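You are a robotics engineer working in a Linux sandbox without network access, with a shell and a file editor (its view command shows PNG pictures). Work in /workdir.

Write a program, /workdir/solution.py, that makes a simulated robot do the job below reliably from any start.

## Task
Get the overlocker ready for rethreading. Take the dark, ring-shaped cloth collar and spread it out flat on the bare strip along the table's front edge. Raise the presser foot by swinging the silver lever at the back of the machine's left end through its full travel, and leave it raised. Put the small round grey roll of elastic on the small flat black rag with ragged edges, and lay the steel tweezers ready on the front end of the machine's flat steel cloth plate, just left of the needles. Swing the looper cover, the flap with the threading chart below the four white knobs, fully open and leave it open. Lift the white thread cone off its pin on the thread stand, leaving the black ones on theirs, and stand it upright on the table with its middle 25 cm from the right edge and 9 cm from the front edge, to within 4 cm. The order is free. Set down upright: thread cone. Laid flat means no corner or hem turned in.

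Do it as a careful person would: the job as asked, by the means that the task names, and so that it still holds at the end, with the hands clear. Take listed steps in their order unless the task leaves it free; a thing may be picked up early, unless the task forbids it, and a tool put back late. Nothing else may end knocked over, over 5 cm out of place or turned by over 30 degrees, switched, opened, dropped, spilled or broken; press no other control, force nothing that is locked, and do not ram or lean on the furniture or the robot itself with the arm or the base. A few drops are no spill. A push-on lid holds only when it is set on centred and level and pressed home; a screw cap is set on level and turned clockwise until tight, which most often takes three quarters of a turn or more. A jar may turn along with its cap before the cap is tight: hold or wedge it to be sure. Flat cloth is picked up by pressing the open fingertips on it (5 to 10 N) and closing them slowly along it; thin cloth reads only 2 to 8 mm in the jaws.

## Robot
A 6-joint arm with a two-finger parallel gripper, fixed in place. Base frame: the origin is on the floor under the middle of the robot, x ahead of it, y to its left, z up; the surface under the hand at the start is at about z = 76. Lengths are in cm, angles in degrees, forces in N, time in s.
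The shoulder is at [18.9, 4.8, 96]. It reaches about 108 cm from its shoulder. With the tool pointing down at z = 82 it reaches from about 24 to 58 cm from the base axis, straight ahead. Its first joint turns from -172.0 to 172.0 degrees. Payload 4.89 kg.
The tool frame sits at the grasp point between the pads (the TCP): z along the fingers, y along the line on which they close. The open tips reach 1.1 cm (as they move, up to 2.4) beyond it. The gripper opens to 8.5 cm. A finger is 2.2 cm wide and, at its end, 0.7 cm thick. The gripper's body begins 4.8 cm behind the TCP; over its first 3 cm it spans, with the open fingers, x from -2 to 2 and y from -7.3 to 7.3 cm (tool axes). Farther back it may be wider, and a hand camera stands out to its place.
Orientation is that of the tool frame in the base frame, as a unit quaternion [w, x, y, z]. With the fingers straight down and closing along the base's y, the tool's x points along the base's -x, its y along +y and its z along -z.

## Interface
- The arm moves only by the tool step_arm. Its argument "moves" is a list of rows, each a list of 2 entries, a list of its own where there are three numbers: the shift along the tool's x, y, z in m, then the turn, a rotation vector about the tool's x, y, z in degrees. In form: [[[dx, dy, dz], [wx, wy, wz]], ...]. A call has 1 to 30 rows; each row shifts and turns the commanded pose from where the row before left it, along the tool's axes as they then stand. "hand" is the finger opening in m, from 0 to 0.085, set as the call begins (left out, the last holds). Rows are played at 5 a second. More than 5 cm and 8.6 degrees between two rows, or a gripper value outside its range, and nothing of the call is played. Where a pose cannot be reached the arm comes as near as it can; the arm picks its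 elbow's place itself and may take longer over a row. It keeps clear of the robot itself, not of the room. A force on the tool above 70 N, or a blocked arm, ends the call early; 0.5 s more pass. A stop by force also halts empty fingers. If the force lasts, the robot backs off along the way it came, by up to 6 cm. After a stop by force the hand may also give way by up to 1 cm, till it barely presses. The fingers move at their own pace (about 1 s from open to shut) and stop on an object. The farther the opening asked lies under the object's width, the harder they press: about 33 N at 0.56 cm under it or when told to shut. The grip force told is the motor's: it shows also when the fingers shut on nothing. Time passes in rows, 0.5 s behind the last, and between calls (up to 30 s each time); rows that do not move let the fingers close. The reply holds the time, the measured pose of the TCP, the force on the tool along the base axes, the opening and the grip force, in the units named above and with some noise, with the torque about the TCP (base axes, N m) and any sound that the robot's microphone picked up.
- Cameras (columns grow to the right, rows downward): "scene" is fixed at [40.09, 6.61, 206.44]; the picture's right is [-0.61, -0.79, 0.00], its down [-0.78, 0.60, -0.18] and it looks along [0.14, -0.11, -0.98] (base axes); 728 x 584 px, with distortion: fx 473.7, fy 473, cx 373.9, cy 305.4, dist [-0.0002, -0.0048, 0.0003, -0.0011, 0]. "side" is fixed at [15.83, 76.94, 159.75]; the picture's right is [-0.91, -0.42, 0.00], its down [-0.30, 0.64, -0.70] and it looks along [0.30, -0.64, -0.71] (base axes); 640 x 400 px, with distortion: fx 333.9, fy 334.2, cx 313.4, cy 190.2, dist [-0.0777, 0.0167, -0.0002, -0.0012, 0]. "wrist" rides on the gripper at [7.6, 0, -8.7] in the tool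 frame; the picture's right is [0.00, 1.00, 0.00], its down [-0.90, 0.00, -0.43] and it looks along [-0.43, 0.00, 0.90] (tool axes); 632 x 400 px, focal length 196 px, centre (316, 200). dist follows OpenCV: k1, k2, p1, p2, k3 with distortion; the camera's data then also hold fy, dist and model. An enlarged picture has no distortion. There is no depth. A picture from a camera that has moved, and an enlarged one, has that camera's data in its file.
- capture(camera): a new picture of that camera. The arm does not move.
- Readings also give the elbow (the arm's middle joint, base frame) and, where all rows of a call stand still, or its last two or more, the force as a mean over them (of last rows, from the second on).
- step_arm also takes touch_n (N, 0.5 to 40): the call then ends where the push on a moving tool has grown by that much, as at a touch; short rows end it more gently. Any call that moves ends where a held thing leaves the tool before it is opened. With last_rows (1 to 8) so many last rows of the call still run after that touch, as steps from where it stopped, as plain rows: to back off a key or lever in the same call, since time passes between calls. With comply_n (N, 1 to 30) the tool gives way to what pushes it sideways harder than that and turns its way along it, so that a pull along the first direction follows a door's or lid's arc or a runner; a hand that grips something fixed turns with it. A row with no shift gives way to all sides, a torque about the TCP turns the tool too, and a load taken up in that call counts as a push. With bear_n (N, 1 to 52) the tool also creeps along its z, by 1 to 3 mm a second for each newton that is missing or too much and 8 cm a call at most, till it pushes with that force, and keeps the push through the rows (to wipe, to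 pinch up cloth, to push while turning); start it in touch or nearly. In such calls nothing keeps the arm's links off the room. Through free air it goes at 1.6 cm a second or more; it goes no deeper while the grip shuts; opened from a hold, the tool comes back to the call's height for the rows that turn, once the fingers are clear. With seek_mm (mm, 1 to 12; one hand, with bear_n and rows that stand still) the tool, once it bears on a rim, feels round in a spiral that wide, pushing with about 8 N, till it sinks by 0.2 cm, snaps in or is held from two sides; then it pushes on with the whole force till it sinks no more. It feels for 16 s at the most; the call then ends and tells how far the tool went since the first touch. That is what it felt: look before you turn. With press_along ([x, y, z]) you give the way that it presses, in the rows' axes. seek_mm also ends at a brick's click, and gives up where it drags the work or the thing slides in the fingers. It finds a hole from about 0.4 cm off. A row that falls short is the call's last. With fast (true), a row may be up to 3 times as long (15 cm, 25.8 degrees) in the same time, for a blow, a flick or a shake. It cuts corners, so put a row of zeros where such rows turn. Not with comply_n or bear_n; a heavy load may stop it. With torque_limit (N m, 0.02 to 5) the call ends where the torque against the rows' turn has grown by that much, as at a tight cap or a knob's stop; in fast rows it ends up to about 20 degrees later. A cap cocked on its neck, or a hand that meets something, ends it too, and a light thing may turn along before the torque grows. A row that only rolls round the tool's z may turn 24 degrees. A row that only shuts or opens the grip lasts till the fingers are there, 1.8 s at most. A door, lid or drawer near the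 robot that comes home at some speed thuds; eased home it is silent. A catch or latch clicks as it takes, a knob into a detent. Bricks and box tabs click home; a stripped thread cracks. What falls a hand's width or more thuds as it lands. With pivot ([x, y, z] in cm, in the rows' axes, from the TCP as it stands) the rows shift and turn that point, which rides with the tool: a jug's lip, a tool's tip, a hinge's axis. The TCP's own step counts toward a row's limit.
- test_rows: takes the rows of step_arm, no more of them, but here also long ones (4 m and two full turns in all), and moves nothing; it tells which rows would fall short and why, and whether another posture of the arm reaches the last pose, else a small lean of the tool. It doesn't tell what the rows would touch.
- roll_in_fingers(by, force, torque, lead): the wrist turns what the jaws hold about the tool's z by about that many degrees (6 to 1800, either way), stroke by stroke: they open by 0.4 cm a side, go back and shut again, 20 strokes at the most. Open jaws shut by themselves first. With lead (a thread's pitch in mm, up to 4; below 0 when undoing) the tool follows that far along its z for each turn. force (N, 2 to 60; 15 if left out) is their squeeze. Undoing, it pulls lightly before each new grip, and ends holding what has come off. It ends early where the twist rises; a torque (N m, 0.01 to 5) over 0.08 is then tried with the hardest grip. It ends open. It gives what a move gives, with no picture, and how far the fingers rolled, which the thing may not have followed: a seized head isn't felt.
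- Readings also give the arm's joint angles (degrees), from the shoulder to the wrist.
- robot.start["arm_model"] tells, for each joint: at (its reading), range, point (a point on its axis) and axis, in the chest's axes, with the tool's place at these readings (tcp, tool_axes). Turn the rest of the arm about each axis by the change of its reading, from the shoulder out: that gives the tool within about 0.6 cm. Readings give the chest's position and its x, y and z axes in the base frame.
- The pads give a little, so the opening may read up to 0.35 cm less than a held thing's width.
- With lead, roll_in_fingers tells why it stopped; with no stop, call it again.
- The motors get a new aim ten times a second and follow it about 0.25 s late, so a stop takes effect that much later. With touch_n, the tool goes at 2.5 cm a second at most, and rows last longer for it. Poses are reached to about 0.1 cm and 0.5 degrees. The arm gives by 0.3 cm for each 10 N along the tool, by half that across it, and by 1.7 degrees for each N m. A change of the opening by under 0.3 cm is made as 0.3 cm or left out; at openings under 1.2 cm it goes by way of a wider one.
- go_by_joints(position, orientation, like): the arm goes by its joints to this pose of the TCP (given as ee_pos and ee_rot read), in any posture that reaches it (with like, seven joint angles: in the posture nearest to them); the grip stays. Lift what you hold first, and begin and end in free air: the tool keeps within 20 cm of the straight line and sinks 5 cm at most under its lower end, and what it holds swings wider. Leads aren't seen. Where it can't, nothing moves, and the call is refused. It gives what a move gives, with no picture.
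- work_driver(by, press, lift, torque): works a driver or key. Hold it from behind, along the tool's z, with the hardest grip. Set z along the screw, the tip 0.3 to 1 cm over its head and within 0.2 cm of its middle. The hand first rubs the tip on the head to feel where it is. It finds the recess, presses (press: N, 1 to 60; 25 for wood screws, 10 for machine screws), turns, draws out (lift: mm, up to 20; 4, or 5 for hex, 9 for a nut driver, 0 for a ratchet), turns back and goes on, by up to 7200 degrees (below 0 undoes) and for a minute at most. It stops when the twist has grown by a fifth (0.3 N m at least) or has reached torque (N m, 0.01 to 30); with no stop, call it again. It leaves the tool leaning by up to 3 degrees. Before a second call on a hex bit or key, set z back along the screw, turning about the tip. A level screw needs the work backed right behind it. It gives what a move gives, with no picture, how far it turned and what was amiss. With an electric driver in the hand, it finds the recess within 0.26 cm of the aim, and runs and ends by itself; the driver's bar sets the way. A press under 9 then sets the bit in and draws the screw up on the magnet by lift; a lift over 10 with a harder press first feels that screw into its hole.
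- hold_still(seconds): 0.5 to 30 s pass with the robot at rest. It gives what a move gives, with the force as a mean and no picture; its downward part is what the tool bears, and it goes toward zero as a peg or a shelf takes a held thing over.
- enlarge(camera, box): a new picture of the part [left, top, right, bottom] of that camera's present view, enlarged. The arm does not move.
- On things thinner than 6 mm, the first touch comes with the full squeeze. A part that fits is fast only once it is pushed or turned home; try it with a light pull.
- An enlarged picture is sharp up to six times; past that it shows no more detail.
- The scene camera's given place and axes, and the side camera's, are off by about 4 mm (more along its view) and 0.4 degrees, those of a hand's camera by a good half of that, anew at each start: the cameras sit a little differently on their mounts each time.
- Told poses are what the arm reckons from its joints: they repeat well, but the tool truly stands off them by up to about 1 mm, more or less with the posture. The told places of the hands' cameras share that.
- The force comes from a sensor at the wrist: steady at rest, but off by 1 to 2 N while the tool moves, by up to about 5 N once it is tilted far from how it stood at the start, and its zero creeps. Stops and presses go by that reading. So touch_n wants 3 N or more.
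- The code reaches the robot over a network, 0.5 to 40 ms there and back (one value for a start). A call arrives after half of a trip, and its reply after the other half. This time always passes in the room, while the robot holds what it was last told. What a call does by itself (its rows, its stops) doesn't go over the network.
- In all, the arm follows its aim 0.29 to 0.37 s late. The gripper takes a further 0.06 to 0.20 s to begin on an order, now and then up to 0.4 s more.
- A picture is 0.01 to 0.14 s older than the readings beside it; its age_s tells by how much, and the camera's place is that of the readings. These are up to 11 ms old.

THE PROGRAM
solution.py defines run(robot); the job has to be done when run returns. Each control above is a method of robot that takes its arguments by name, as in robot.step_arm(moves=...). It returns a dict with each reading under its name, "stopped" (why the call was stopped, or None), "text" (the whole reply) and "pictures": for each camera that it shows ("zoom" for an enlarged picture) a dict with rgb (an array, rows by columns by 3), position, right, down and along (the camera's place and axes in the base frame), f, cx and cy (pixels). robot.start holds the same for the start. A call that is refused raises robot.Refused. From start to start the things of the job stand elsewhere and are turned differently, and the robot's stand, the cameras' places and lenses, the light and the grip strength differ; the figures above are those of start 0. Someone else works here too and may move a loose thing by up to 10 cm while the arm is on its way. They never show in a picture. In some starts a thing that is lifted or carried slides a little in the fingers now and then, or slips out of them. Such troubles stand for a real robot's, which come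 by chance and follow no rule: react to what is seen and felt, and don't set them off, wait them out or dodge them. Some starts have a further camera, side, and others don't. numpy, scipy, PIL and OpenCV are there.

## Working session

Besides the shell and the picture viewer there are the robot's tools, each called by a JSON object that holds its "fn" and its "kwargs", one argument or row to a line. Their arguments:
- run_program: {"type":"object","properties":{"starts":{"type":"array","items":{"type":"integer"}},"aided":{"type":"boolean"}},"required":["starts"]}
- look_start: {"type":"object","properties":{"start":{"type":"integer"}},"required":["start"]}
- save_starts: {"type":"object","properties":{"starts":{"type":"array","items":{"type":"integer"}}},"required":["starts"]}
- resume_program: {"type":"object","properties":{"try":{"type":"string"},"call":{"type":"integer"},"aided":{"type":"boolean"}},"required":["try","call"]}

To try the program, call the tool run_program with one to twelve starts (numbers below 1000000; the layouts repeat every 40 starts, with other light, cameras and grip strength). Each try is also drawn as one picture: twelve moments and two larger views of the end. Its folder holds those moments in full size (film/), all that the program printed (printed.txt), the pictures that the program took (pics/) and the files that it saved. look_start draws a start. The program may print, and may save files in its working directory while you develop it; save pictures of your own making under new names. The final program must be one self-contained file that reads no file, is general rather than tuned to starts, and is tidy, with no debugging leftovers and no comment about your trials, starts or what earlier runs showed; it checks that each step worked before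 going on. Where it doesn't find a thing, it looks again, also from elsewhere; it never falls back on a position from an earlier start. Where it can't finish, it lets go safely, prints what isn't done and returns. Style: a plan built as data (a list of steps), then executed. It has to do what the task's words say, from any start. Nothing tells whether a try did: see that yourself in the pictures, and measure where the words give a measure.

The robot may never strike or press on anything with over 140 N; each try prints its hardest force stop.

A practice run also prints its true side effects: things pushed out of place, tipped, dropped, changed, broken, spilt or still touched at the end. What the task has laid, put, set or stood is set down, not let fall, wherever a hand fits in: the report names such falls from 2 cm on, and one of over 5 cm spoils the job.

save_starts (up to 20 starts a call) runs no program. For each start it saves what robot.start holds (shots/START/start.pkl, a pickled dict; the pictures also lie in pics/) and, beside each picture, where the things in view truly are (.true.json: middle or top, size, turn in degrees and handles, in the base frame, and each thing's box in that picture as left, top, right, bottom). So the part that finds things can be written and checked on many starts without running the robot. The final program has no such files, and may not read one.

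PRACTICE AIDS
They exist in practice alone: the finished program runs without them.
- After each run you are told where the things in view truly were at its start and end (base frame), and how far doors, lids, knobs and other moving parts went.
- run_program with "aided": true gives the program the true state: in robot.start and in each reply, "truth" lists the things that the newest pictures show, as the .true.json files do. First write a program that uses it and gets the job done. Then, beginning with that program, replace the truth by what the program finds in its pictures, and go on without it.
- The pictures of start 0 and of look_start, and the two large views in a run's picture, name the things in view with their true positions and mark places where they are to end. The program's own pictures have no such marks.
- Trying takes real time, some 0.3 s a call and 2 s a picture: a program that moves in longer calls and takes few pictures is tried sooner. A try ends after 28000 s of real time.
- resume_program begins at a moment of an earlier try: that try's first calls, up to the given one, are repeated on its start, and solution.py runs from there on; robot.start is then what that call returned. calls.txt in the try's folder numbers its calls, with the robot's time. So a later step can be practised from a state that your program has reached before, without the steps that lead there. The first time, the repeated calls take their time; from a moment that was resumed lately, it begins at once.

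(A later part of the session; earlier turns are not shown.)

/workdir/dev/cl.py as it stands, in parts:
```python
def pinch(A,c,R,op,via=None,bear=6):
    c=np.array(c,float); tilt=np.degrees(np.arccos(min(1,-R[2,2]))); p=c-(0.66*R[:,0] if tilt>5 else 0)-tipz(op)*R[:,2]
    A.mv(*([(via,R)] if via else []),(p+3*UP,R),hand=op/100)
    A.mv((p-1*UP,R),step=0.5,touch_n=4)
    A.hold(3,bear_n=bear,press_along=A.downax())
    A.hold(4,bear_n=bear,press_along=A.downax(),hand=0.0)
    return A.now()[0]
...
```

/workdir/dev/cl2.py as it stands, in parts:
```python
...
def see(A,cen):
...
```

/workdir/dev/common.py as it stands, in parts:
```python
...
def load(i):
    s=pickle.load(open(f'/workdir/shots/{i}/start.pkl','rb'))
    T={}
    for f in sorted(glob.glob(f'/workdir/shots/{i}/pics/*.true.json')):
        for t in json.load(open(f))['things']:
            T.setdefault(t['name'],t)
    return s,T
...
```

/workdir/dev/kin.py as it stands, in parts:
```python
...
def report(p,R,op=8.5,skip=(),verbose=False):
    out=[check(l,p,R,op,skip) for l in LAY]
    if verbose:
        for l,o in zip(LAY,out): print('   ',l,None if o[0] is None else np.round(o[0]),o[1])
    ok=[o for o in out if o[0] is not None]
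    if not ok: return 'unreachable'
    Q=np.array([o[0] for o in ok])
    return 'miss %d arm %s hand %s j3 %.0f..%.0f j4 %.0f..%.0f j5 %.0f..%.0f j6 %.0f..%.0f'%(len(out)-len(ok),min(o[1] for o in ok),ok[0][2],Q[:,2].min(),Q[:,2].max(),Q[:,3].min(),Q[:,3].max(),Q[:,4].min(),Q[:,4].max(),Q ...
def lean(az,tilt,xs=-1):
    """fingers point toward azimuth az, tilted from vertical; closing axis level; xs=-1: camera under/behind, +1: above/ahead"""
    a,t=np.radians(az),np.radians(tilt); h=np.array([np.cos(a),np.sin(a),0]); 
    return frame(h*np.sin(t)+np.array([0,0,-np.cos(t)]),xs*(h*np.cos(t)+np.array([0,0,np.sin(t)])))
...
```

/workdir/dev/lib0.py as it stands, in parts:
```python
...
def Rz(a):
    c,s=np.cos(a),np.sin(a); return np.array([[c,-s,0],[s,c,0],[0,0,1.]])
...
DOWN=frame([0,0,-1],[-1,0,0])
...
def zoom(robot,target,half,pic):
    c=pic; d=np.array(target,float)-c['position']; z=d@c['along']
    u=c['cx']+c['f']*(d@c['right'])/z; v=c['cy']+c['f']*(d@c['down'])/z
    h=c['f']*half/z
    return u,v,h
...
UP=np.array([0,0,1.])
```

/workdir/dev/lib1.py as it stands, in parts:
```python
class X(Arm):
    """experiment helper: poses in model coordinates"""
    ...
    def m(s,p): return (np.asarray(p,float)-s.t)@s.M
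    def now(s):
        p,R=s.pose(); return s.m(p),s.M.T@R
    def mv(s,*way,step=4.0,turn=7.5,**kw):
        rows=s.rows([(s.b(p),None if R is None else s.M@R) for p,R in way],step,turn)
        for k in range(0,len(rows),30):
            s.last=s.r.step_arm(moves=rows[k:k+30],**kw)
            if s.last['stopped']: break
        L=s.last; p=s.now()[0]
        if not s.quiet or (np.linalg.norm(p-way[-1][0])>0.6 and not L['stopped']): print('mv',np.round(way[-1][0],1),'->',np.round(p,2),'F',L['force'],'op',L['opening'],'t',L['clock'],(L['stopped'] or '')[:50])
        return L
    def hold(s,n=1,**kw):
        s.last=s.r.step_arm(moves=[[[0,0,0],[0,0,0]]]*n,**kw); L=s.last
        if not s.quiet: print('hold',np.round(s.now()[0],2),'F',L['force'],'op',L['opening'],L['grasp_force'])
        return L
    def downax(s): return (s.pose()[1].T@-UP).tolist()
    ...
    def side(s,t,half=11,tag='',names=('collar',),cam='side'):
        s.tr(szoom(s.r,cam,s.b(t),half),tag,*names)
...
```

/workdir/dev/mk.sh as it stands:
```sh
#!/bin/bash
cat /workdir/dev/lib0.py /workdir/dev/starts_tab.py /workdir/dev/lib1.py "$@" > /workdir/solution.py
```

View /workdir/dev/m.png

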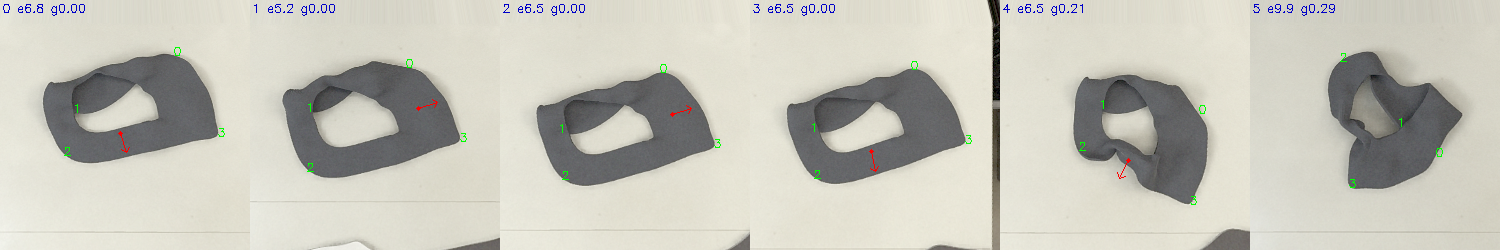

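```bash
cd /workdir; cat >> dev/cl2.py <<'E'
def rec(log,act,S):
    log.append((act,S)); pickle.dump(log,open('log.pkl','wb'))
    open('log.txt','a').write('%d %s -> err %.1f open %.2f top %.1f area %.0f\n'%(len(log)-1,act,S['err'],S['open'],S['top'],S['area']))
def lay3(A,s,c,hang=16,k=1.3,op=2.4,yaw=0,roll=0,shots=(0.5,0.85),step=2,side=0):
    R=Rz(np.radians(yaw))@DOWN; c=np.array([c[0],c[1],0.]); d=np.array([0,s,0.]); e=c+d*6.5+[0,0,79.6]
    a=c+d*(6.5-hang*k)+[0,0,78.5+hang]
    A.mv((a+3*UP,R),step=3); A.hold(2)
    if shots: A.side(a-8*UP)
    A.mv((a,R))
    for f in shots:
        A.mv((a+(e-a)*f,R),step=step); A.side((a+(e-a)*f)*[1,1,0]+[0,-5*s,79])
    A.mv((e,R),step=step)
    p,R=A.now(); A.mv((p-2*UP,R),step=0.4,touch_n=4)
    A.hold(3,bear_n=4,press_along=A.downax(),hand=op/100)
    A.mv((A.now()[0]+4*UP,R),step=2)
E
cat > dev/e12.py <<'E'
V={}
for i in (8,10,13): V[i]=dict(c=(65.3,-5.7),az=30,tilt=38,op=2.4,yaw=0,k=1.3)
for i in (16,18,23): V[i]=dict(c=(65.8,-6.5),az=30,tilt=38,op=2.2,yaw=0,k=1.3)
for i in (25,26,27): V[i]=dict(c=(62.2,-7.2),az=0,tilt=30,op=2.2,yaw=-35,k=1.3)
for i in (28,29,33): V[i]=dict(c=(62.2,-7.2),az=0,tilt=30,op=2.2,yaw=0,k=0.9)
def run(robot):
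    A=X(robot); A.quiet=True; A.tr=lambda *a:None; log=[]; v=V[A.id]; c=[38,22]
    A.mv(([45,-5,112],DOWN))
    R=lean(v['az'],v['tilt']); p=pinch(A,[*v['c'],82.6],R,v['op'],[50,-5,98]); g=A.last['opening']
    A.mv((p+[-1.5,0.5,4],R),(p+[-8,2,11],R),step=1.5)
    lay3(A,-1,c,16,v['k'],v['op'],v['yaw']); rec(log,dict(v,grip=g),see(A,c))
E
dev/mk.sh dev/cl.py dev/cl2.py dev/e12.py; cat > dev/showfirst.py <<'E'
import sys,pickle,cv2,glob,numpy as np
tiles=[]; n=int(sys.argv[2]) if len(sys.argv)>2 else 3
ds=sorted(glob.glob(f'/workdir/runs/{sys.argv[1]}_start*'),key=lambda d:int(d.split('start')[1]))
for d in ds:
    try: a,S=pickle.load(open(d+'/log.pkl','rb'))[0]
    except Exception: continue
    print(d.split('/')[-1],open(d+'/log.txt').read().strip())
    im=(255*(S['im'][:,:,::-1]/255.)**0.5).astype(np.uint8).copy()
    px=lambda p:tuple(int(v) for v in ((np.array(p[:2])-S['o'])/0.1)[::-1])
    for i,c in enumerate(S['C']): cv2.putText(im,str(i),px(c),0,0.4,(0,255,0),1)
    cv2.putText(im,'%s e%.1f g%.2f'%(d.split('start')[1],S['err'],a.get('grip',0)),(2,12),0,0.45,(200,0,0),1)
    fs=sorted(glob.glob(d+'/pics/*zoom.png'))[:n]
    tiles.append(np.hstack([cv2.resize(cv2.resize((255*(cv2.imread(f)/255.)**0.5).astype(np.uint8),(640,400))[:,120:520],(250,250),interpolation=cv2.INTER_AREA) for f in fs]+[im]))
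cols=max(1,8//(n+1))
while len(tiles)%cols: tiles.append(tiles[0]*0)
cv2.imwrite('/workdir/dev/m.png',np.vstack([np.hstack(tiles[k:k+cols]) for k in range(0,len(tiles),cols)]))
E
cd dev; python3 - <<'E'
from kin import *
for az,t in((30,38),(30,45),(40,45),(0,30)):
    R=lean(az,t); p=np.array([65.8,-6.5,82.6])-0.66*R[:,0]-2.38*R[:,2]
    print(az,t,report(p,R,2.4,('plate',)),'|',report(p+[-1.5,.5,4],R,0,('plate',))[:70],'|',report(p+[-8,2,11],R,0,('plate',))[:70])
E
```

```text
30 38 miss 0 arm (4.6, 'w3-guide') hand (1.3, 'foot') j3 111..129 j4 148..188 j5 53..74 j6 -78..-22 | miss 0 arm (3.6, 'w3-lamp') hand (3.5, 'guide') j3 112..130 j4 143..18 | miss 0 arm (7.0, 'w3-lamp') hand (5.8, 'lamp') j3 118..136 j4 130..173
30 45 miss 0 arm (5.8, 'w3-knobs') hand (1.0, 'foot') j3 113..132 j4 151..200 j5 45..70 j6 -80..-21 | miss 0 arm (5.8, 'w3-lamp') hand (4.4, 'nub') j3 114..134 j4 146..195  | miss 0 arm (8.5, 'w3-lamp') hand (6.9, 'lamp') j3 120..141 j4 131..186
40 45 miss 0 arm (3.9, 'w3-knobs') hand (0.9, 'foot') j3 107..129 j4 136..194 j5 45..62 j6 -94..-33 | miss 0 arm (5.3, 'w3-lamp') hand (3.3, 'guide') j3 108..131 j4 131..18 | miss 0 arm (7.4, 'w3-lamp') hand (6.1, 'lamp') j3 114..138 j4 118..181
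0 30 miss 0 arm (3.6, 'w3-lamp') hand (2.1, 'foot') j3 116..126 j4 166..179 j5 70..96 j6 -40..10 | miss 0 arm (3.1, 'w3-lamp') hand (4.4, 'nub') j3 117..128 j4 161..173  | miss 0 arm (7.5, 'w3-lamp') hand (6.5, 'lamp') j3 123..133 j4 150..162
```

{"fn": "run_program", "kwargs": {
  "starts": [8,10,13,16,18,23,25,26,27,28,29,33],
  "aided": true
}}

```text
start 8: the program ran to its end; ended at 33 s after 20 calls; force stops 0; side effects: none; picture: runs/018_start8/film.png
truly, at the start (base frame, cm): collar middle [63.3, 8.1, 80.2], its own corners [[61.8, 10.7, 76.1], [60.1, 3.6, 77.1], [66.8, 3.4, 82.6], [68.8, 12.5, 76.3]], 67% lying open; sewing table front top [35.5, 1.0, 76.0], turned -90.0 degrees; foot lifter lever middle [83.0, 4.8, 95.0], turned to -0.0 degrees (shut 0.0, open 40.0); elastic roll middle [53.0, -22.9, 76.6], turned 179.0 degrees; rag middle [60.3, -37.3, 76.2], its own corners [[58.2, -28.6, 76.1], [55.4, -43.9, 76.2], [66.0, -44.8, 76.1], [64.4, -30.1, 76.1]], 100% lying open; tweezers middle [45.7, -18.7, 76.4], turned 61.0 degrees; cloth plate top [66.0, 3.0, 82.5], turned -90.0 degrees; looper cover middle [66.7, -13.3, 84.5], turned to -0.0 degrees (shut 0.0, open 80.0); part-used thread cone middle [78.2, -47.4, 98.4], turned -30.0 degrees; lamp head middle [65.2, -2.2, 108.6], turned to 0.0 degrees (shut -50.0, open 50.0); foot pressure screw middle [75.8, -1.0, 100.6], turned to 0.0 degrees (shut -180.0, open 180.0)
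truly, at the end (base frame, cm): collar middle [36.6, 31.9, 76.8], its own corners [[32.0, 37.4, 76.7], [40.2, 33.0, 76.1], [35.5, 27.3, 76.1], [41.0, 38.7, 76.1]], 75% lying open; sewing table front top [35.5, 1.0, 76.0], turned -90.0 degrees; foot lifter lever middle [83.0, 4.8, 95.0], turned to -0.0 degrees (shut 0.0, open 40.0); elastic roll middle [53.0, -22.9, 76.6], turned 179.0 degrees; rag middle [60.3, -37.3, 76.2], its own corners [[58.2, -28.6, 76.1], [55.4, -43.9, 76.2], [66.0, -44.8, 76.1], [64.4, -30.1, 76.1]], 100% lying open; tweezers middle [45.7, -18.7, 76.4], turned 61.0 degrees; cloth plate top [66.0, 3.0, 82.5], turned -90.0 degrees; looper cover middle [66.7, -13.3, 84.5], turned to -0.0 degrees (shut 0.0, open 80.0); part-used thread cone middle [78.2, -47.4, 98.4], turned -30.0 degrees; shirt front piece middle [66.5, 28.0, 76.3], its own corners [[54.1, 39.9, 76.3], [57.5, 16.8, 76.3], [83.1, 21.8, 76.1], [72.7, 37.2, 76.5]], 100% lying open; lamp head middle [65.2, -2.2, 108.6], turned to 0.0 degrees (shut -50.0, open 50.0); needle bar middle [69.1, -1.6, 87.6], slid to 0.0 (shut 0.0, open 2.0)
truly, parts that move: foot lifter lever turns from 0 (shut) to 40 (open) degrees: -0 at the start, -0 to -0 on the way, -0 at the end; looper cover turns from 0 (shut) to 80 (open) degrees: -0 at the start, -0 to -0 on the way, -0 at the end; lamp head turns from -50 (shut) to 50 (open) degrees: 0 at the start, 0 to 0 on the way, 0 at the end; foot pressure screw turns from -180 (shut) to 180 (open) degrees: 0 at the start, 0 to 0 on the way, 0 at the end; left needle tension knob turns from -120 (shut) to 120 (open) degrees: 0 at the start, 0 to 0 on the way, 0 at the end; right needle tension knob turns from -120 (shut) to 120 (open) degrees: 0 at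 the start, 0 to 0 on the way, 0 at the end; needle bar slides from 0 (shut) to 20 (open) mm: 0 at the start, 0 to 0 on the way, 0 at the end; upper looper tension knob turns from -120 (shut) to 120 (open) degrees: 0 at the start, 0 to 0 on the way, 0 at the end

start 10: the program ran to its end; ended at 33 s after 20 calls; force stops 0; side effects: none; picture: runs/018_start10/film.png
truly, at the start (base frame, cm): collar middle [63.3, 8.1, 80.2], its own corners [[61.8, 10.7, 76.1], [60.1, 3.6, 77.1], [66.8, 3.4, 82.6], [68.8, 12.4, 76.3]], 67% lying open; sewing table front top [35.5, 1.0, 76.0], turned -90.0 degrees; foot lifter lever middle [83.0, 4.8, 95.0], turned to -0.0 degrees (shut 0.0, open 40.0); elastic roll middle [46.5, -11.4, 76.6], turned -48.0 degrees; rag middle [60.2, -37.3, 76.2], its own corners [[58.2, -28.6, 76.1], [55.3, -43.9, 76.2], [65.9, -44.8, 76.1], [64.4, -30.1, 76.1]], 100% lying open; tweezers middle [57.2, -17.4, 76.4], turned -82.0 degrees; cloth plate top [66.0, 3.0, 82.5], turned -90.0 degrees; looper cover middle [66.7, -13.4, 84.5], turned to -0.0 degrees (shut 0.0, open 80.0); part-used thread cone middle [78.2, -47.4, 98.4], turned -30.0 degrees; lamp head middle [65.2, -2.2, 108.6], turned to 0.0 degrees (shut -50.0, open 50.0); foot pressure screw middle [75.8, -1.0, 100.6], turned to 0.0 degrees (shut -180.0, open 180.0); left needle tension knob middle [65.8, -9.9, 93.7], turned to 0.0 degrees (shut -120.0, open 120.0)
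truly, at the end (base frame, cm): collar middle [36.1, 31.7, 77.0], its own corners [[31.8, 36.9, 77.1], [39.3, 33.6, 76.1], [35.6, 27.3, 76.2], [39.2, 38.6, 77.1]], 67% lying open; sewing table front top [35.5, 1.0, 76.0], turned -90.0 degrees; foot lifter lever middle [83.0, 4.8, 95.0], turned to -0.0 degrees (shut 0.0, open 40.0); elastic roll middle [46.5, -11.4, 76.6], turned -48.0 degrees; rag middle [60.2, -37.3, 76.2], its own corners [[58.2, -28.6, 76.1], [55.3, -43.9, 76.2], [65.9, -44.8, 76.1], [64.4, -30.1, 76.1]], 100% lying open; tweezers middle [57.2, -17.4, 76.4], turned -82.0 degrees; cloth plate top [66.0, 3.0, 82.5], turned -90.0 degrees; looper cover middle [66.7, -13.4, 84.5], turned to -0.0 degrees (shut 0.0, open 80.0); part-used thread cone middle [78.2, -47.4, 98.4], turned -30.0 degrees; shirt front piece middle [66.5, 28.0, 76.3], its own corners [[54.1, 39.9, 76.3], [57.5, 16.7, 76.3], [83.1, 21.7, 76.1], [72.7, 37.2, 76.5]], 100% lying open; lamp head middle [65.2, -2.2, 108.6], turned to 0.0 degrees (shut -50.0, open 50.0); needle bar middle [69.1, -1.6, 87.6], slid to 0.0 (shut 0.0, open 2.0)
truly, parts that move: foot lifter lever turns from 0 (shut) to 40 (open) degrees: -0 at the start, -0 to -0 on the way, -0 at the end; looper cover turns from 0 (shut) to 80 (open) degrees: -0 at the start, -0 to -0 on the way, -0 at the end; lamp head turns from -50 (shut) to 50 (open) degrees: 0 at the start, 0 to 0 on the way, 0 at the end; foot pressure screw turns from -180 (shut) to 180 (open) degrees: 0 at the start, 0 to 0 on the way, 0 at the end; left needle tension knob turns from -120 (shut) to 120 (open) degrees: 0 at the start, 0 to 0 on the way, 0 at the end; right needle tension knob turns from -120 (shut) to 120 (open) degrees: 0 at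 the start, 0 to 0 on the way, 0 at the end; needle bar slides from 0 (shut) to 20 (open) mm: 0 at the start, 0 to 0 on the way, 0 at the end; upper looper tension knob turns from -120 (shut) to 120 (open) degrees: 0 at the start, 0 to 0 on the way, 0 at the end

start 13: the program ran to its end; ended at 35 s after 20 calls; force stops 0; side effects: none; picture: runs/018_start13/film.png
truly, at the start (base frame, cm): collar middle [63.3, 8.1, 80.2], its own corners [[61.8, 10.7, 76.1], [60.1, 3.6, 77.1], [66.8, 3.4, 82.6], [68.8, 12.4, 76.3]], 67% lying open; sewing table front top [35.5, 1.0, 76.0], turned -90.0 degrees; foot lifter lever middle [83.0, 4.8, 95.0], turned to -0.0 degrees (shut 0.0, open 40.0); elastic roll middle [52.3, -15.0, 76.6], turned -13.0 degrees; rag middle [60.2, -37.3, 76.2], its own corners [[58.2, -28.6, 76.1], [55.3, -43.9, 76.2], [65.9, -44.8, 76.1], [64.4, -30.1, 76.1]], 100% lying open; tweezers middle [40.8, -11.6, 76.4], turned 130.0 degrees; cloth plate top [66.0, 3.0, 82.5], turned -90.0 degrees; looper cover middle [66.7, -13.4, 84.5], turned to -0.0 degrees (shut 0.0, open 80.0); part-used thread cone middle [78.2, -47.4, 98.4], turned -30.0 degrees
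truly, at the end (base frame, cm): collar middle [35.8, 31.6, 76.8], its own corners [[33.1, 39.0, 76.3], [37.4, 29.5, 76.6], [35.0, 25.6, 76.1], [42.2, 37.5, 76.1]], 86% lying open; sewing table front top [35.5, 1.0, 76.0], turned -90.0 degrees; foot lifter lever middle [83.0, 4.8, 95.0], turned to -0.0 degrees (shut 0.0, open 40.0); elastic roll middle [52.3, -15.0, 76.6], turned -13.0 degrees; rag middle [60.2, -37.3, 76.2], its own corners [[58.2, -28.6, 76.1], [55.3, -43.9, 76.2], [65.9, -44.8, 76.1], [64.4, -30.1, 76.1]], 100% lying open; tweezers middle [40.8, -11.6, 76.4], turned 130.0 degrees; cloth plate top [66.0, 3.0, 82.5], turned -90.0 degrees; looper cover middle [66.7, -13.4, 84.5], turned to -0.0 degrees (shut 0.0, open 80.0); part-used thread cone middle [78.2, -47.4, 98.4], turned -30.0 degrees; shirt front piece middle [66.5, 28.0, 76.3], its own corners [[54.1, 39.9, 76.3], [57.5, 16.7, 76.3], [83.1, 21.7, 76.1], [72.7, 37.2, 76.5]], 100% lying open; lamp head middle [65.2, -2.2, 108.6], turned to 0.0 degrees (shut -50.0, open 50.0); needle bar middle [69.1, -1.6, 87.6], slid to 0.0 (shut 0.0, open 2.0)
truly, parts that move: foot lifter lever turns from 0 (shut) to 40 (open) degrees: -0 at the start, -0 to -0 on the way, -0 at the end; looper cover turns from 0 (shut) to 80 (open) degrees: -0 at the start, -0 to -0 on the way, -0 at the end; lamp head turns from -50 (shut) to 50 (open) degrees: 0 at the start, 0 to 0 on the way, 0 at the end; left needle tension knob turns from -120 (shut) to 120 (open) degrees: 0 at the start, 0 to 0 on the way, 0 at the end; right needle tension knob turns from -120 (shut) to 120 (open) degrees: 0 at the start, 0 to 0 on the way, 0 at the end; foot pressure screw turns from -180 (shut) to 180 (open) degrees: 0 at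 the start, 0 to 0 on the way, 0 at the end; needle bar slides from 0 (shut) to 20 (open) mm: 0 at the start, 0 to 0 on the way, 0 at the end; upper looper tension knob turns from -120 (shut) to 120 (open) degrees: 0 at the start, 0 to 0 on the way, 0 at the end

start 16: the program crashed; ended at 29 s after 20 calls; force stops 0; side effects: none; picture: runs/018_start16/film.png
truly, at the start (base frame, cm): collar middle [63.3, 8.1, 80.2], its own corners [[61.8, 10.7, 76.1], [60.1, 3.6, 77.1], [66.8, 3.4, 82.6], [68.8, 12.4, 76.3]], 67% lying open; sewing table front top [35.5, 1.0, 76.0], turned -90.0 degrees; foot lifter lever middle [83.0, 4.8, 95.0], turned to -0.0 degrees (shut 0.0, open 40.0); elastic roll middle [45.1, -12.8, 76.6], turned -109.0 degrees; rag middle [60.2, -37.3, 76.2], its own corners [[58.2, -28.6, 76.1], [55.3, -43.9, 76.2], [65.9, -44.8, 76.1], [64.4, -30.1, 76.1]], 100% lying open; tweezers middle [57.2, -17.4, 76.4], turned -82.0 degrees; cloth plate top [66.0, 3.0, 82.5], turned -90.0 degrees; looper cover middle [66.7, -13.4, 84.5], turned to -0.0 degrees (shut 0.0, open 80.0); part-used thread cone middle [78.2, -47.4, 98.4], turned -30.0 degrees; lamp head middle [65.2, -2.2, 108.6], turned to 0.0 degrees (shut -50.0, open 50.0)
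truly, at the end (base frame, cm): collar middle [63.2, 7.3, 80.1], its own corners [[61.8, 10.7, 76.1], [61.5, 2.3, 77.1], [66.8, 3.2, 82.8], [68.0, 12.3, 76.3]], 59% lying open; sewing table front top [35.5, 1.0, 76.0], turned -90.0 degrees; foot lifter lever middle [83.0, 4.8, 95.0], turned to -0.0 degrees (shut 0.0, open 40.0); elastic roll middle [45.1, -12.8, 76.6], turned -109.0 degrees; rag middle [60.2, -37.3, 76.2], its own corners [[58.2, -28.6, 76.1], [55.3, -43.9, 76.2], [65.9, -44.8, 76.1], [64.4, -30.1, 76.1]], 100% lying open; tweezers middle [57.2, -17.4, 76.4], turned -82.0 degrees; cloth plate top [66.0, 3.0, 82.5], turned -90.0 degrees; looper cover middle [66.7, -13.4, 84.5], turned to -0.0 degrees (shut 0.0, open 80.0); part-used thread cone middle [78.2, -47.4, 98.4], turned -30.0 degrees; shirt front piece middle [66.5, 28.0, 76.3], its own corners [[54.1, 39.9, 76.3], [57.5, 16.7, 76.3], [83.1, 21.7, 76.1], [72.7, 37.2, 76.5]], 100% lying open; lamp head middle [65.2, -2.2, 108.6], turned to 0.0 degrees (shut -50.0, open 50.0); needle bar middle [69.1, -1.6, 87.6], slid to 0.0 (shut 0.0, open 2.0)
truly, parts that move: foot lifter lever turns from 0 (shut) to 40 (open) degrees: -0 at the start, -0 to -0 on the way, -0 at the end; looper cover turns from 0 (shut) to 80 (open) degrees: -0 at the start, -0 to -0 on the way, -0 at the end; lamp head turns from -50 (shut) to 50 (open) degrees: 0 at the start, 0 to 0 on the way, 0 at the end; left needle tension knob turns from -120 (shut) to 120 (open) degrees: 0 at the start, 0 to 0 on the way, 0 at the end; right needle tension knob turns from -120 (shut) to 120 (open) degrees: 0 at the start, 0 to 0 on the way, 0 at the end; foot pressure screw turns from -180 (shut) to 180 (open) degrees: 0 at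 the start, 0 to 0 on the way, 0 at the end; upper looper tension knob turns from -120 (shut) to 120 (open) degrees: 0 at the start, 0 to 0 on the way, 0 at the end; needle bar slides from 0 (shut) to 20 (open) mm: 0 at the start, 0 to 0 on the way, 0 at the end
Traceback (most recent call last):
  File "solution.py", line 203, in run
    lay3(A,-1,c,16,v['k'],v['op'],v['yaw']); rec(log,dict(v,grip=g),see(A,c))
                                                                    ~~~^^^^^
  File "solution.py", line 142, in see
    n,lab,st,ce=cv2.connectedComponentsWithStats(m); i=1+np.argmax(st[1:,4]); m=(lab==i).astype(np.uint8)
                                                         ~~~~~~~~~^^^^^^^^^^
ValueError: attempt to get argmax of an empty sequence

start 18: the program crashed; ended at 29 s after 20 calls; force stops 0; side effects: none; picture: runs/018_start18/film.png
truly, at the start (base frame, cm): collar middle [63.3, 8.1, 80.2], its own corners [[61.8, 10.7, 76.1], [60.1, 3.6, 77.1], [66.8, 3.4, 82.6], [68.8, 12.4, 76.3]], 67% lying open; sewing table front top [35.5, 1.0, 76.0], turned -90.0 degrees; foot lifter lever middle [83.0, 4.8, 95.0], turned to -0.0 degrees (shut 0.0, open 40.0); elastic roll middle [53.0, -17.2, 76.6], turned -67.0 degrees; rag middle [60.2, -37.3, 76.2], its own corners [[58.2, -28.6, 76.1], [55.3, -43.9, 76.2], [65.9, -44.8, 76.1], [64.4, -30.1, 76.1]], 100% lying open; tweezers middle [42.8, -17.4, 76.4], turned -99.0 degrees; cloth plate top [66.0, 3.0, 82.5], turned -90.0 degrees; looper cover middle [66.7, -13.4, 84.5], turned to -0.0 degrees (shut 0.0, open 80.0); part-used thread cone middle [78.2, -47.4, 98.4], turned -30.0 degrees; lamp head middle [65.2, -2.2, 108.6], turned to 0.0 degrees (shut -50.0, open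 50.0); foot pressure screw middle [75.8, -1.0, 100.6], turned to 0.0 degrees (shut -180.0, open 180.0); left needle tension knob middle [65.8, -9.9, 93.7], turned to 0.0 degrees (shut -120.0, open 120.0); lamp neck middle [74.7, -13.2, 105.2], turned to 0.0 degrees (shut -25.0, open 70.0); right needle tension knob middle [65.8, -13.1, 93.7], turned to 0.0 degrees (shut -120.0, open 120.0); needle bar middle [69.1, -1.6, 87.6], slid to 0.0 (shut 0.0, open 2.0)
truly, at the end (base frame, cm): collar middle [63.2, 7.3, 80.2], its own corners [[61.8, 10.7, 76.1], [60.9, 2.3, 77.1], [66.8, 2.9, 82.7], [68.2, 12.5, 76.3]], 62% lying open; sewing table front top [35.5, 1.0, 76.0], turned -90.0 degrees; foot lifter lever middle [83.0, 4.8, 95.0], turned to -0.0 degrees (shut 0.0, open 40.0); elastic roll middle [53.0, -17.2, 76.6], turned -67.0 degrees; rag middle [60.2, -37.3, 76.2], its own corners [[58.2, -28.6, 76.1], [55.3, -43.9, 76.2], [65.9, -44.8, 76.1], [64.4, -30.1, 76.1]], 100% lying open; tweezers middle [42.8, -17.4, 76.4], turned -99.0 degrees; cloth plate top [66.0, 3.0, 82.5], turned -90.0 degrees; looper cover middle [66.7, -13.4, 84.5], turned to -0.0 degrees (shut 0.0, open 80.0); part-used thread cone middle [78.2, -47.4, 98.4], turned -30.0 degrees; shirt front piece middle [66.5, 28.0, 76.3], its own corners [[54.1, 39.9, 76.3], [57.5, 16.7, 76.3], [83.1, 21.7, 76.1], [72.7, 37.2, 76.5]], 100% lying open; lamp head middle [65.2, -2.2, 108.6], turned to 0.0 degrees (shut -50.0, open 50.0)
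truly, parts that move: foot lifter lever turns from 0 (shut) to 40 (open) degrees: -0 at the start, -0 to -0 on the way, -0 at the end; looper cover turns from 0 (shut) to 80 (open) degrees: -0 at the start, -0 to -0 on the way, -0 at the end; lamp head turns from -50 (shut) to 50 (open) degrees: 0 at the start, 0 to 0 on the way, 0 at the end; foot pressure screw turns from -180 (shut) to 180 (open) degrees: 0 at the start, 0 to 0 on the way, 0 at the end; left needle tension knob turns from -120 (shut) to 120 (open) degrees: 0 at the start, 0 to 0 on the way, 0 at the end; lamp neck turns from -25 (shut) to 70 (open) degrees: 0 at the start, 0 to 0 on the way, 0 at the end; right needle tension knob turns from -120 (shut) to 120 (open) degrees: 0 at the start, 0 to 0 on the way, 0 at the end; needle bar slides from 0 (shut) to 20 (open) mm: 0 at the start, 0 to 0 on the way, 0 at the end
Traceback (most recent call last):
  File "solution.py", line 203, in run
    lay3(A,-1,c,16,v['k'],v['op'],v['yaw']); rec(log,dict(v,grip=g),see(A,c))
                                                                    ~~~^^^^^
  File "solution.py", line 142, in see
    n,lab,st,ce=cv2.connectedComponentsWithStats(m); i=1+np.argmax(st[1:,4]); m=(lab==i).astype(np.uint8)
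                                                         ~~~~~~~~~^^^^^^^^^^
ValueError: attempt to get argmax of an empty sequence

start 23: the program crashed; ended at 29 s after 20 calls; force stops 0; side effects: none; picture: runs/018_start23/film.png
truly, at the start (base frame, cm): collar middle [63.3, 8.1, 80.2], its own corners [[61.8, 10.7, 76.1], [60.1, 3.6, 77.1], [66.8, 3.4, 82.6], [68.8, 12.4, 76.3]], 67% lying open; sewing table front top [35.5, 1.0, 76.0], turned -90.0 degrees; foot lifter lever middle [83.0, 4.8, 95.0], turned to -0.0 degrees (shut 0.0, open 40.0); elastic roll middle [50.3, -16.2, 76.6], turned -83.0 degrees; rag middle [60.2, -37.3, 76.2], its own corners [[58.2, -28.6, 76.1], [55.3, -43.9, 76.2], [65.9, -44.8, 76.1], [64.4, -30.1, 76.1]], 100% lying open; tweezers middle [45.7, -20.1, 76.4], turned -85.0 degrees; cloth plate top [66.0, 3.0, 82.5], turned -90.0 degrees; looper cover middle [66.7, -13.4, 84.5], turned to -0.0 degrees (shut 0.0, open 80.0); part-used thread cone middle [78.2, -47.4, 98.4], turned -30.0 degrees; lamp head middle [65.2, -2.2, 108.6], turned to 0.0 degrees (shut -50.0, open 50.0); foot pressure screw middle [75.8, -1.0, 100.6], turned to 0.0 degrees (shut -180.0, open 180.0); lamp neck middle [74.7, -13.2, 105.2], turned to 0.0 degrees (shut -25.0, open 70.0); left needle tension knob middle [65.8, -9.9, 93.7], turned to 0.0 degrees (shut -120.0, open 120.0); needle bar middle [69.1, -1.6, 87.6], slid to 0.0 (shut 0.0, open 2.0); right needle tension knob middle [65.8, -13.1, 93.7], turned to 0.0 degrees (shut -120.0, open 120.0); oil plug middle [77.4, -10.5, 99.6], turned -90.0 degrees
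truly, at the end (base frame, cm): collar middle [63.1, 7.7, 80.1], its own corners [[61.8, 10.7, 76.1], [60.9, 2.9, 77.1], [66.4, 4.1, 83.3], [68.1, 12.3, 76.3]], 56% lying open; sewing table front top [35.5, 1.0, 76.0], turned -90.0 degrees; foot lifter lever middle [83.0, 4.8, 95.0], turned to -0.0 degrees (shut 0.0, open 40.0); elastic roll middle [50.3, -16.2, 76.6], turned -83.0 degrees; rag middle [60.2, -37.3, 76.2], its own corners [[58.2, -28.6, 76.1], [55.3, -43.9, 76.2], [65.9, -44.8, 76.1], [64.4, -30.1, 76.1]], 100% lying open; tweezers middle [45.7, -20.1, 76.4], turned -85.0 degrees; cloth plate top [66.0, 3.0, 82.5], turned -90.0 degrees; looper cover middle [66.7, -13.4, 84.5], turned to -0.0 degrees (shut 0.0, open 80.0); part-used thread cone middle [78.2, -47.4, 98.4], turned -30.0 degrees; shirt front piece middle [66.5, 28.0, 76.3], its own corners [[54.1, 39.9, 76.3], [57.5, 16.7, 76.3], [83.1, 21.7, 76.1], [72.7, 37.2, 76.5]], 100% lying open; lamp head middle [65.2, -2.2, 108.6], turned to 0.0 degrees (shut -50.0, open 50.0); needle bar middle [69.1, -1.6, 87.6], slid to 0.0 (shut 0.0, open 2.0)
truly, parts that move: foot lifter lever turns from 0 (shut) to 40 (open) degrees: -0 at the start, -0 to -0 on the way, -0 at the end; looper cover turns from 0 (shut) to 80 (open) degrees: -0 at the start, -0 to -0 on the way, -0 at the end; lamp head turns from -50 (shut) to 50 (open) degrees: 0 at the start, 0 to 0 on the way, 0 at the end; foot pressure screw turns from -180 (shut) to 180 (open) degrees: 0 at the start, 0 to 0 on the way, 0 at the end; lamp neck turns from -25 (shut) to 70 (open) degrees: 0 at the start, 0 to 0 on the way, 0 at the end; left needle tension knob turns from -120 (shut) to 120 (open) degrees: 0 at the start, 0 to 0 on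 the way, 0 at the end; needle bar slides from 0 (shut) to 20 (open) mm: 0 at the start, 0 to 0 on the way, 0 at the end; right needle tension knob turns from -120 (shut) to 120 (open) degrees: 0 at the start, 0 to 0 on the way, 0 at the end
Traceback (most recent call last):
  File "solution.py", line 203, in run
    lay3(A,-1,c,16,v['k'],v['op'],v['yaw']); rec(log,dict(v,grip=g),see(A,c))
                                                                    ~~~^^^^^
  File "solution.py", line 142, in see
    n,lab,st,ce=cv2.connectedComponentsWithStats(m); i=1+np.argmax(st[1:,4]); m=(lab==i).astype(np.uint8)
                                                         ~~~~~~~~~^^^^^^^^^^
ValueError: attempt to get argmax of an empty sequence

start 25: the program ran to its end; ended at 28 s after 20 calls; force stops 0; side effects: none; picture: runs/018_start25/film.png
truly, at the start (base frame, cm): collar middle [63.3, 8.1, 80.2], its own corners [[61.8, 10.7, 76.1], [60.1, 3.6, 77.1], [66.8, 3.4, 82.6], [68.8, 12.4, 76.3]], 67% lying open; sewing table front top [35.5, 1.0, 76.0], turned -90.0 degrees; foot lifter lever middle [83.0, 4.8, 95.0], turned to -0.0 degrees (shut 0.0, open 40.0); elastic roll middle [51.1, -19.4, 76.6], turned 20.0 degrees; rag middle [60.2, -37.3, 76.2], its own corners [[58.2, -28.6, 76.1], [55.3, -43.9, 76.2], [65.9, -44.8, 76.1], [64.4, -30.1, 76.1]], 100% lying open; tweezers middle [57.2, -17.4, 76.4], turned -82.0 degrees; cloth plate top [66.0, 3.0, 82.5], turned -90.0 degrees; looper cover middle [66.7, -13.4, 84.5], turned to -0.0 degrees (shut 0.0, open 80.0); part-used thread cone middle [78.2, -47.4, 98.4], turned -30.0 degrees; lamp head middle [65.2, -2.2, 108.6], turned to 0.0 degrees (shut -50.0, open 50.0); foot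 pressure screw middle [75.8, -1.0, 100.6], turned to 0.0 degrees (shut -180.0, open 180.0); left needle tension knob middle [65.8, -9.9, 93.7], turned to 0.0 degrees (shut -120.0, open 120.0); lamp neck middle [74.7, -13.2, 105.2], turned to 0.0 degrees (shut -25.0, open 70.0); right needle tension knob middle [65.8, -13.1, 93.7], turned to 0.0 degrees (shut -120.0, open 120.0); needle bar middle [69.1, -1.6, 87.6], slid to 0.0 (shut 0.0, open 2.0); oil plug middle [77.4, -10.5, 99.6], turned -90.0 degrees
truly, at the end (base frame, cm): collar middle [40.5, 36.0, 77.5], its own corners [[44.1, 39.5, 76.6], [36.5, 35.9, 77.5], [37.0, 35.2, 78.6], [45.1, 30.5, 76.1]], 58% lying open; sewing table front top [35.5, 1.0, 76.0], turned -90.0 degrees; foot lifter lever middle [83.0, 4.8, 95.0], turned to -0.0 degrees (shut 0.0, open 40.0); elastic roll middle [51.1, -19.4, 76.6], turned 20.0 degrees; rag middle [60.2, -37.3, 76.2], its own corners [[58.2, -28.6, 76.1], [55.3, -43.9, 76.2], [65.9, -44.8, 76.1], [64.4, -30.1, 76.1]], 100% lying open; tweezers middle [57.2, -17.4, 76.4], turned -82.0 degrees; cloth plate top [66.0, 3.0, 82.5], turned -90.0 degrees; looper cover middle [66.7, -13.4, 84.5], turned to -0.0 degrees (shut 0.0, open 80.0); part-used thread cone middle [78.2, -47.4, 98.4], turned -30.0 degrees; shirt front piece middle [66.5, 28.0, 76.3], its own corners [[54.1, 39.9, 76.3], [57.5, 16.7, 76.3], [83.1, 21.7, 76.1], [72.7, 37.2, 76.5]], 100% lying open; lamp head middle [65.2, -2.2, 108.6], turned to 0.0 degrees (shut -50.0, open 50.0); needle bar middle [69.1, -1.6, 87.6], slid to 0.0 (shut 0.0, open 2.0)
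truly, parts that move: foot lifter lever turns from 0 (shut) to 40 (open) degrees: -0 at the start, -0 to -0 on the way, -0 at the end; looper cover turns from 0 (shut) to 80 (open) degrees: -0 at the start, -0 to -0 on the way, -0 at the end; lamp head turns from -50 (shut) to 50 (open) degrees: 0 at the start, 0 to 0 on the way, 0 at the end; foot pressure screw turns from -180 (shut) to 180 (open) degrees: 0 at the start, 0 to 0 on the way, 0 at the end; left needle tension knob turns from -120 (shut) to 120 (open) degrees: 0 at the start, 0 to 0 on the way, 0 at the end; lamp neck turns from -25 (shut) to 70 (open) degrees: 0 at the start, 0 to 0 on the way, 0 at the end; right needle tension knob turns from -120 (shut) to 120 (open) degrees: 0 at the start, 0 to 0 on the way, 0 at the end; needle bar slides from 0 (shut) to 20 (open) mm: 0 at the start, 0 to 0 on the way, 0 at the end

start 26: the program ran to its end; ended at 30 s after 20 calls; force stops 0; side effects: none; picture: runs/018_start26/film.png
truly, at the start (base frame, cm): collar middle [63.3, 8.1, 80.2], its own corners [[61.8, 10.7, 76.1], [60.1, 3.6, 77.1], [66.8, 3.4, 82.6], [68.8, 12.4, 76.3]], 67% lying open; sewing table front top [35.5, 1.0, 76.0], turned -90.0 degrees; foot lifter lever middle [83.0, 4.8, 95.0], turned to -0.0 degrees (shut 0.0, open 40.0); elastic roll middle [42.1, -17.8, 76.6], turned -127.0 degrees; rag middle [60.2, -37.3, 76.2], its own corners [[58.2, -28.6, 76.1], [55.3, -43.9, 76.2], [65.9, -44.8, 76.1], [64.4, -30.1, 76.1]], 100% lying open; tweezers middle [57.2, -17.4, 76.4], turned -82.0 degrees; cloth plate top [66.0, 3.0, 82.5], turned -90.0 degrees; looper cover middle [66.7, -13.4, 84.5], turned to -0.0 degrees (shut 0.0, open 80.0); part-used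 thread cone middle [78.2, -47.4, 98.4], turned -30.0 degrees; machine thread middle [70.8, -28.5, 106.5]; needle magnet middle [70.4, -26.5, 98.8], turned -70.0 degrees; lower looper tension knob middle [65.8, -19.5, 93.7], turned to 0.0 degrees (shut -120.0, open 120.0); machine thread middle [74.2, -25.7, 106.5]; upper looper tension knob middle [65.8, -16.3, 93.7], turned to 0.0 degrees (shut -120.0, open 120.0); right needle tension knob middle [65.8, -13.1, 93.7], turned to 0.0 degrees (shut -120.0, open 120.0)
truly, at the end (base frame, cm): collar middle [37.7, 32.3, 76.7], its own corners [[37.2, 39.1, 78.8], [32.4, 29.4, 76.1], [39.4, 28.4, 76.2], [42.5, 39.9, 76.1]], 87% lying open; sewing table front top [35.5, 1.0, 76.0], turned -90.0 degrees; foot lifter lever middle [83.0, 4.8, 95.0], turned to -0.0 degrees (shut 0.0, open 40.0); elastic roll middle [42.1, -17.8, 76.6], turned -127.0 degrees; rag middle [60.2, -37.3, 76.2], its own corners [[58.2, -28.6, 76.1], [55.3, -43.9, 76.2], [65.9, -44.8, 76.1], [64.4, -30.1, 76.1]], 100% lying open; tweezers middle [57.2, -17.4, 76.4], turned -82.0 degrees; cloth plate top [66.0, 3.0, 82.5], turned -90.0 degrees; looper cover middle [66.7, -13.4, 84.5], turned to -0.0 degrees (shut 0.0, open 80.0); part-used thread cone middle [78.2, -47.4, 98.4], turned -30.0 degrees; shirt front piece middle [66.5, 28.0, 76.3], its own corners [[54.1, 39.9, 76.3], [57.5, 16.7, 76.3], [83.1, 21.7, 76.1], [72.7, 37.2, 76.5]], 100% lying open; lamp head middle [65.2, -2.2, 108.6], turned to 0.0 degrees (shut -50.0, open 50.0); needle bar middle [69.1, -1.6, 87.6], slid to 0.0 (shut 0.0, open 2.0)
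truly, parts that move: foot lifter lever turns from 0 (shut) to 40 (open) degrees: -0 at the start, -0 to -0 on the way, -0 at the end; looper cover turns from 0 (shut) to 80 (open) degrees: -0 at the start, -0 to -0 on the way, -0 at the end; lower looper tension knob turns from -120 (shut) to 120 (open) degrees: 0 at the start, 0 to 0 on the way, 0 at the end; upper looper tension knob turns from -120 (shut) to 120 (open) degrees: 0 at the start, 0 to 0 on the way, 0 at the end; right needle tension knob turns from -120 (shut) to 120 (open) degrees: 0 at the start, 0 to 0 on the way, 0 at the end; lamp head turns from -50 (shut) to 50 (open) degrees: 0 at the start, 0 to 0 on the way, 0 at the end; left needle tension knob turns from -120 (shut) to 120 (open) degrees: 0 at the start, 0 to 0 on the way, 0 at the end; foot pressure screw turns from -180 (shut) to 180 (open) degrees: 0 at the start, 0 to 0 on the way, 0 at the end

start 27: the program ran to its end; ended at 29 s after 20 calls; force stops 0; side effects: none; picture: runs/018_start27/film.png
truly, at the start (base frame, cm): collar middle [63.3, 8.1, 80.2], its own corners [[61.8, 10.7, 76.1], [60.1, 3.6, 77.1], [66.8, 3.4, 82.6], [68.8, 12.4, 76.3]], 67% lying open; sewing table front top [35.5, 1.0, 76.0], turned -90.0 degrees; foot lifter lever middle [83.0, 4.8, 95.0], turned to -0.0 degrees (shut 0.0, open 40.0); elastic roll middle [53.9, -23.2, 76.6], turned 123.0 degrees; rag middle [60.2, -37.3, 76.2], its own corners [[58.2, -28.6, 76.1], [55.3, -43.9, 76.2], [65.9, -44.8, 76.1], [64.4, -30.1, 76.1]], 100% lying open; tweezers middle [44.0, -22.6, 76.4], turned -71.0 degrees; cloth plate top [66.0, 3.0, 82.5], turned -90.0 degrees; looper cover middle [66.7, -13.4, 84.5], turned to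 -0.0 degrees (shut 0.0, open 80.0); part-used thread cone middle [78.2, -47.4, 98.4], turned -30.0 degrees; machine thread middle [70.8, -28.5, 106.5]; needle magnet middle [70.4, -26.5, 98.8], turned -70.0 degrees; machine thread middle [74.2, -25.7, 106.5]; lower looper tension knob middle [65.8, -19.5, 93.7], turned to 0.0 degrees (shut -120.0, open 120.0); upper looper tension knob middle [65.8, -16.3, 93.7], turned to 0.0 degrees (shut -120.0, open 120.0); lamp head middle [65.2, -2.2, 108.6], turned to 0.0 degrees (shut -50.0, open 50.0); right needle tension knob middle [65.8, -13.1, 93.7], turned to 0.0 degrees (shut -120.0, open 120.0)
truly, at the end (base frame, cm): collar middle [38.0, 32.9, 76.4], its own corners [[37.2, 39.8, 78.0], [32.3, 29.7, 76.1], [41.6, 26.5, 76.3], [41.9, 41.8, 76.1]], 100% lying open; sewing table front top [35.5, 1.0, 76.0], turned -90.0 degrees; foot lifter lever middle [83.0, 4.8, 95.0], turned to -0.0 degrees (shut 0.0, open 40.0); elastic roll middle [53.9, -23.2, 76.6], turned 123.0 degrees; rag middle [60.2, -37.3, 76.2], its own corners [[58.2, -28.6, 76.1], [55.3, -43.9, 76.2], [65.9, -44.8, 76.1], [64.4, -30.1, 76.1]], 100% lying open; tweezers middle [44.0, -22.6, 76.4], turned -71.0 degrees; cloth plate top [66.0, 3.0, 82.5], turned -90.0 degrees; looper cover middle [66.7, -13.4, 84.5], turned to -0.0 degrees (shut 0.0, open 80.0); part-used thread cone middle [78.2, -47.4, 98.4], turned -30.0 degrees; shirt front piece middle [66.5, 28.0, 76.3], its own corners [[54.1, 39.9, 76.3], [57.5, 16.7, 76.3], [83.1, 21.7, 76.1], [72.7, 37.2, 76.5]], 100% lying open; lamp head middle [65.2, -2.2, 108.6], turned to 0.0 degrees (shut -50.0, open 50.0); needle bar middle [69.1, -1.6, 87.6], slid to 0.0 (shut 0.0, open 2.0)
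truly, parts that move: foot lifter lever turns from 0 (shut) to 40 (open) degrees: -0 at the start, -0 to -0 on the way, -0 at the end; looper cover turns from 0 (shut) to 80 (open) degrees: -0 at the start, -0 to -0 on the way, -0 at the end; lower looper tension knob turns from -120 (shut) to 120 (open) degrees: 0 at the start, 0 to 0 on the way, 0 at the end; upper looper tension knob turns from -120 (shut) to 120 (open) degrees: 0 at the start, 0 to 0 on the way, 0 at the end; lamp head turns from -50 (shut) to 50 (open) degrees: 0 at the start, 0 to 0 on the way, 0 at the end; right needle tension knob turns from -120 (shut) to 120 (open) degrees: 0 at the start, 0 to 0 on the way, 0 at the end; left needle tension knob turns from -120 (shut) to 120 (open) degrees: 0 at the start, 0 to 0 on the way, 0 at the end; foot pressure screw turns from -180 (shut) to 180 (open) degrees: 0 at the start, 0 to 0 on the way, 0 at the end

start 28: the program ran to its end; ended at 27 s after 20 calls; force stops 0; side effects: none; picture: runs/018_start28/film.png
truly, at the start (base frame, cm): collar middle [63.3, 8.1, 80.2], its own corners [[61.8, 10.7, 76.1], [60.1, 3.6, 77.1], [66.8, 3.4, 82.6], [68.8, 12.4, 76.3]], 67% lying open; sewing table front top [35.5, 1.0, 76.0], turned -90.0 degrees; foot lifter lever middle [83.0, 4.8, 95.0], turned to -0.0 degrees (shut 0.0, open 40.0); elastic roll middle [45.7, -16.0, 76.6], turned 14.0 degrees; rag middle [60.2, -37.3, 76.2], its own corners [[58.2, -28.6, 76.1], [55.3, -43.9, 76.2], [65.9, -44.8, 76.1], [64.4, -30.1, 76.1]], 100% lying open; tweezers middle [57.2, -17.4, 76.4], turned -82.0 degrees; cloth plate top [66.0, 3.0, 82.5], turned -90.0 degrees; looper cover middle [66.7, -13.4, 84.5], turned to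 -0.0 degrees (shut 0.0, open 80.0); part-used thread cone middle [78.2, -47.4, 98.4], turned -30.0 degrees; lamp head middle [65.2, -2.2, 108.6], turned to 0.0 degrees (shut -50.0, open 50.0); foot pressure screw middle [75.8, -1.0, 100.6], turned to 0.0 degrees (shut -180.0, open 180.0); lamp neck middle [74.7, -13.2, 105.2], turned to 0.0 degrees (shut -25.0, open 70.0); left needle tension knob middle [65.8, -9.9, 93.7], turned to 0.0 degrees (shut -120.0, open 120.0); oil plug middle [77.4, -10.5, 99.6], turned -90.0 degrees; needle bar middle [69.1, -1.6, 87.6], slid to 0.0 (shut 0.0, open 2.0); right needle tension knob middle [65.8, -13.1, 93.7], turned to 0.0 degrees (shut -120.0, open 120.0)
truly, at the end (base frame, cm): collar middle [36.5, 31.5, 76.7], its own corners [[30.5, 35.9, 76.2], [37.4, 29.5, 76.1], [41.0, 26.4, 76.4], [37.9, 41.2, 76.1]], 94% lying open; sewing table front top [35.5, 1.0, 76.0], turned -90.0 degrees; foot lifter lever middle [83.0, 4.8, 95.0], turned to -0.0 degrees (shut 0.0, open 40.0); elastic roll middle [45.7, -16.0, 76.6], turned 14.0 degrees; rag middle [60.2, -37.3, 76.2], its own corners [[58.2, -28.6, 76.1], [55.3, -43.9, 76.2], [65.9, -44.8, 76.1], [64.4, -30.1, 76.1]], 100% lying open; tweezers middle [57.2, -17.4, 76.4], turned -82.0 degrees; cloth plate top [66.0, 3.0, 82.5], turned -90.0 degrees; looper cover middle [66.7, -13.4, 84.5], turned to -0.0 degrees (shut 0.0, open 80.0); part-used thread cone middle [78.2, -47.4, 98.4], turned -30.0 degrees; shirt front piece middle [66.5, 28.0, 76.3], its own corners [[54.1, 39.9, 76.3], [57.5, 16.7, 76.3], [83.1, 21.7, 76.1], [72.7, 37.2, 76.5]], 100% lying open; lamp head middle [65.2, -2.2, 108.6], turned to 0.0 degrees (shut -50.0, open 50.0); needle bar middle [69.1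, -1.6, 87.6], slid to 0.0 (shut 0.0, open 2.0)
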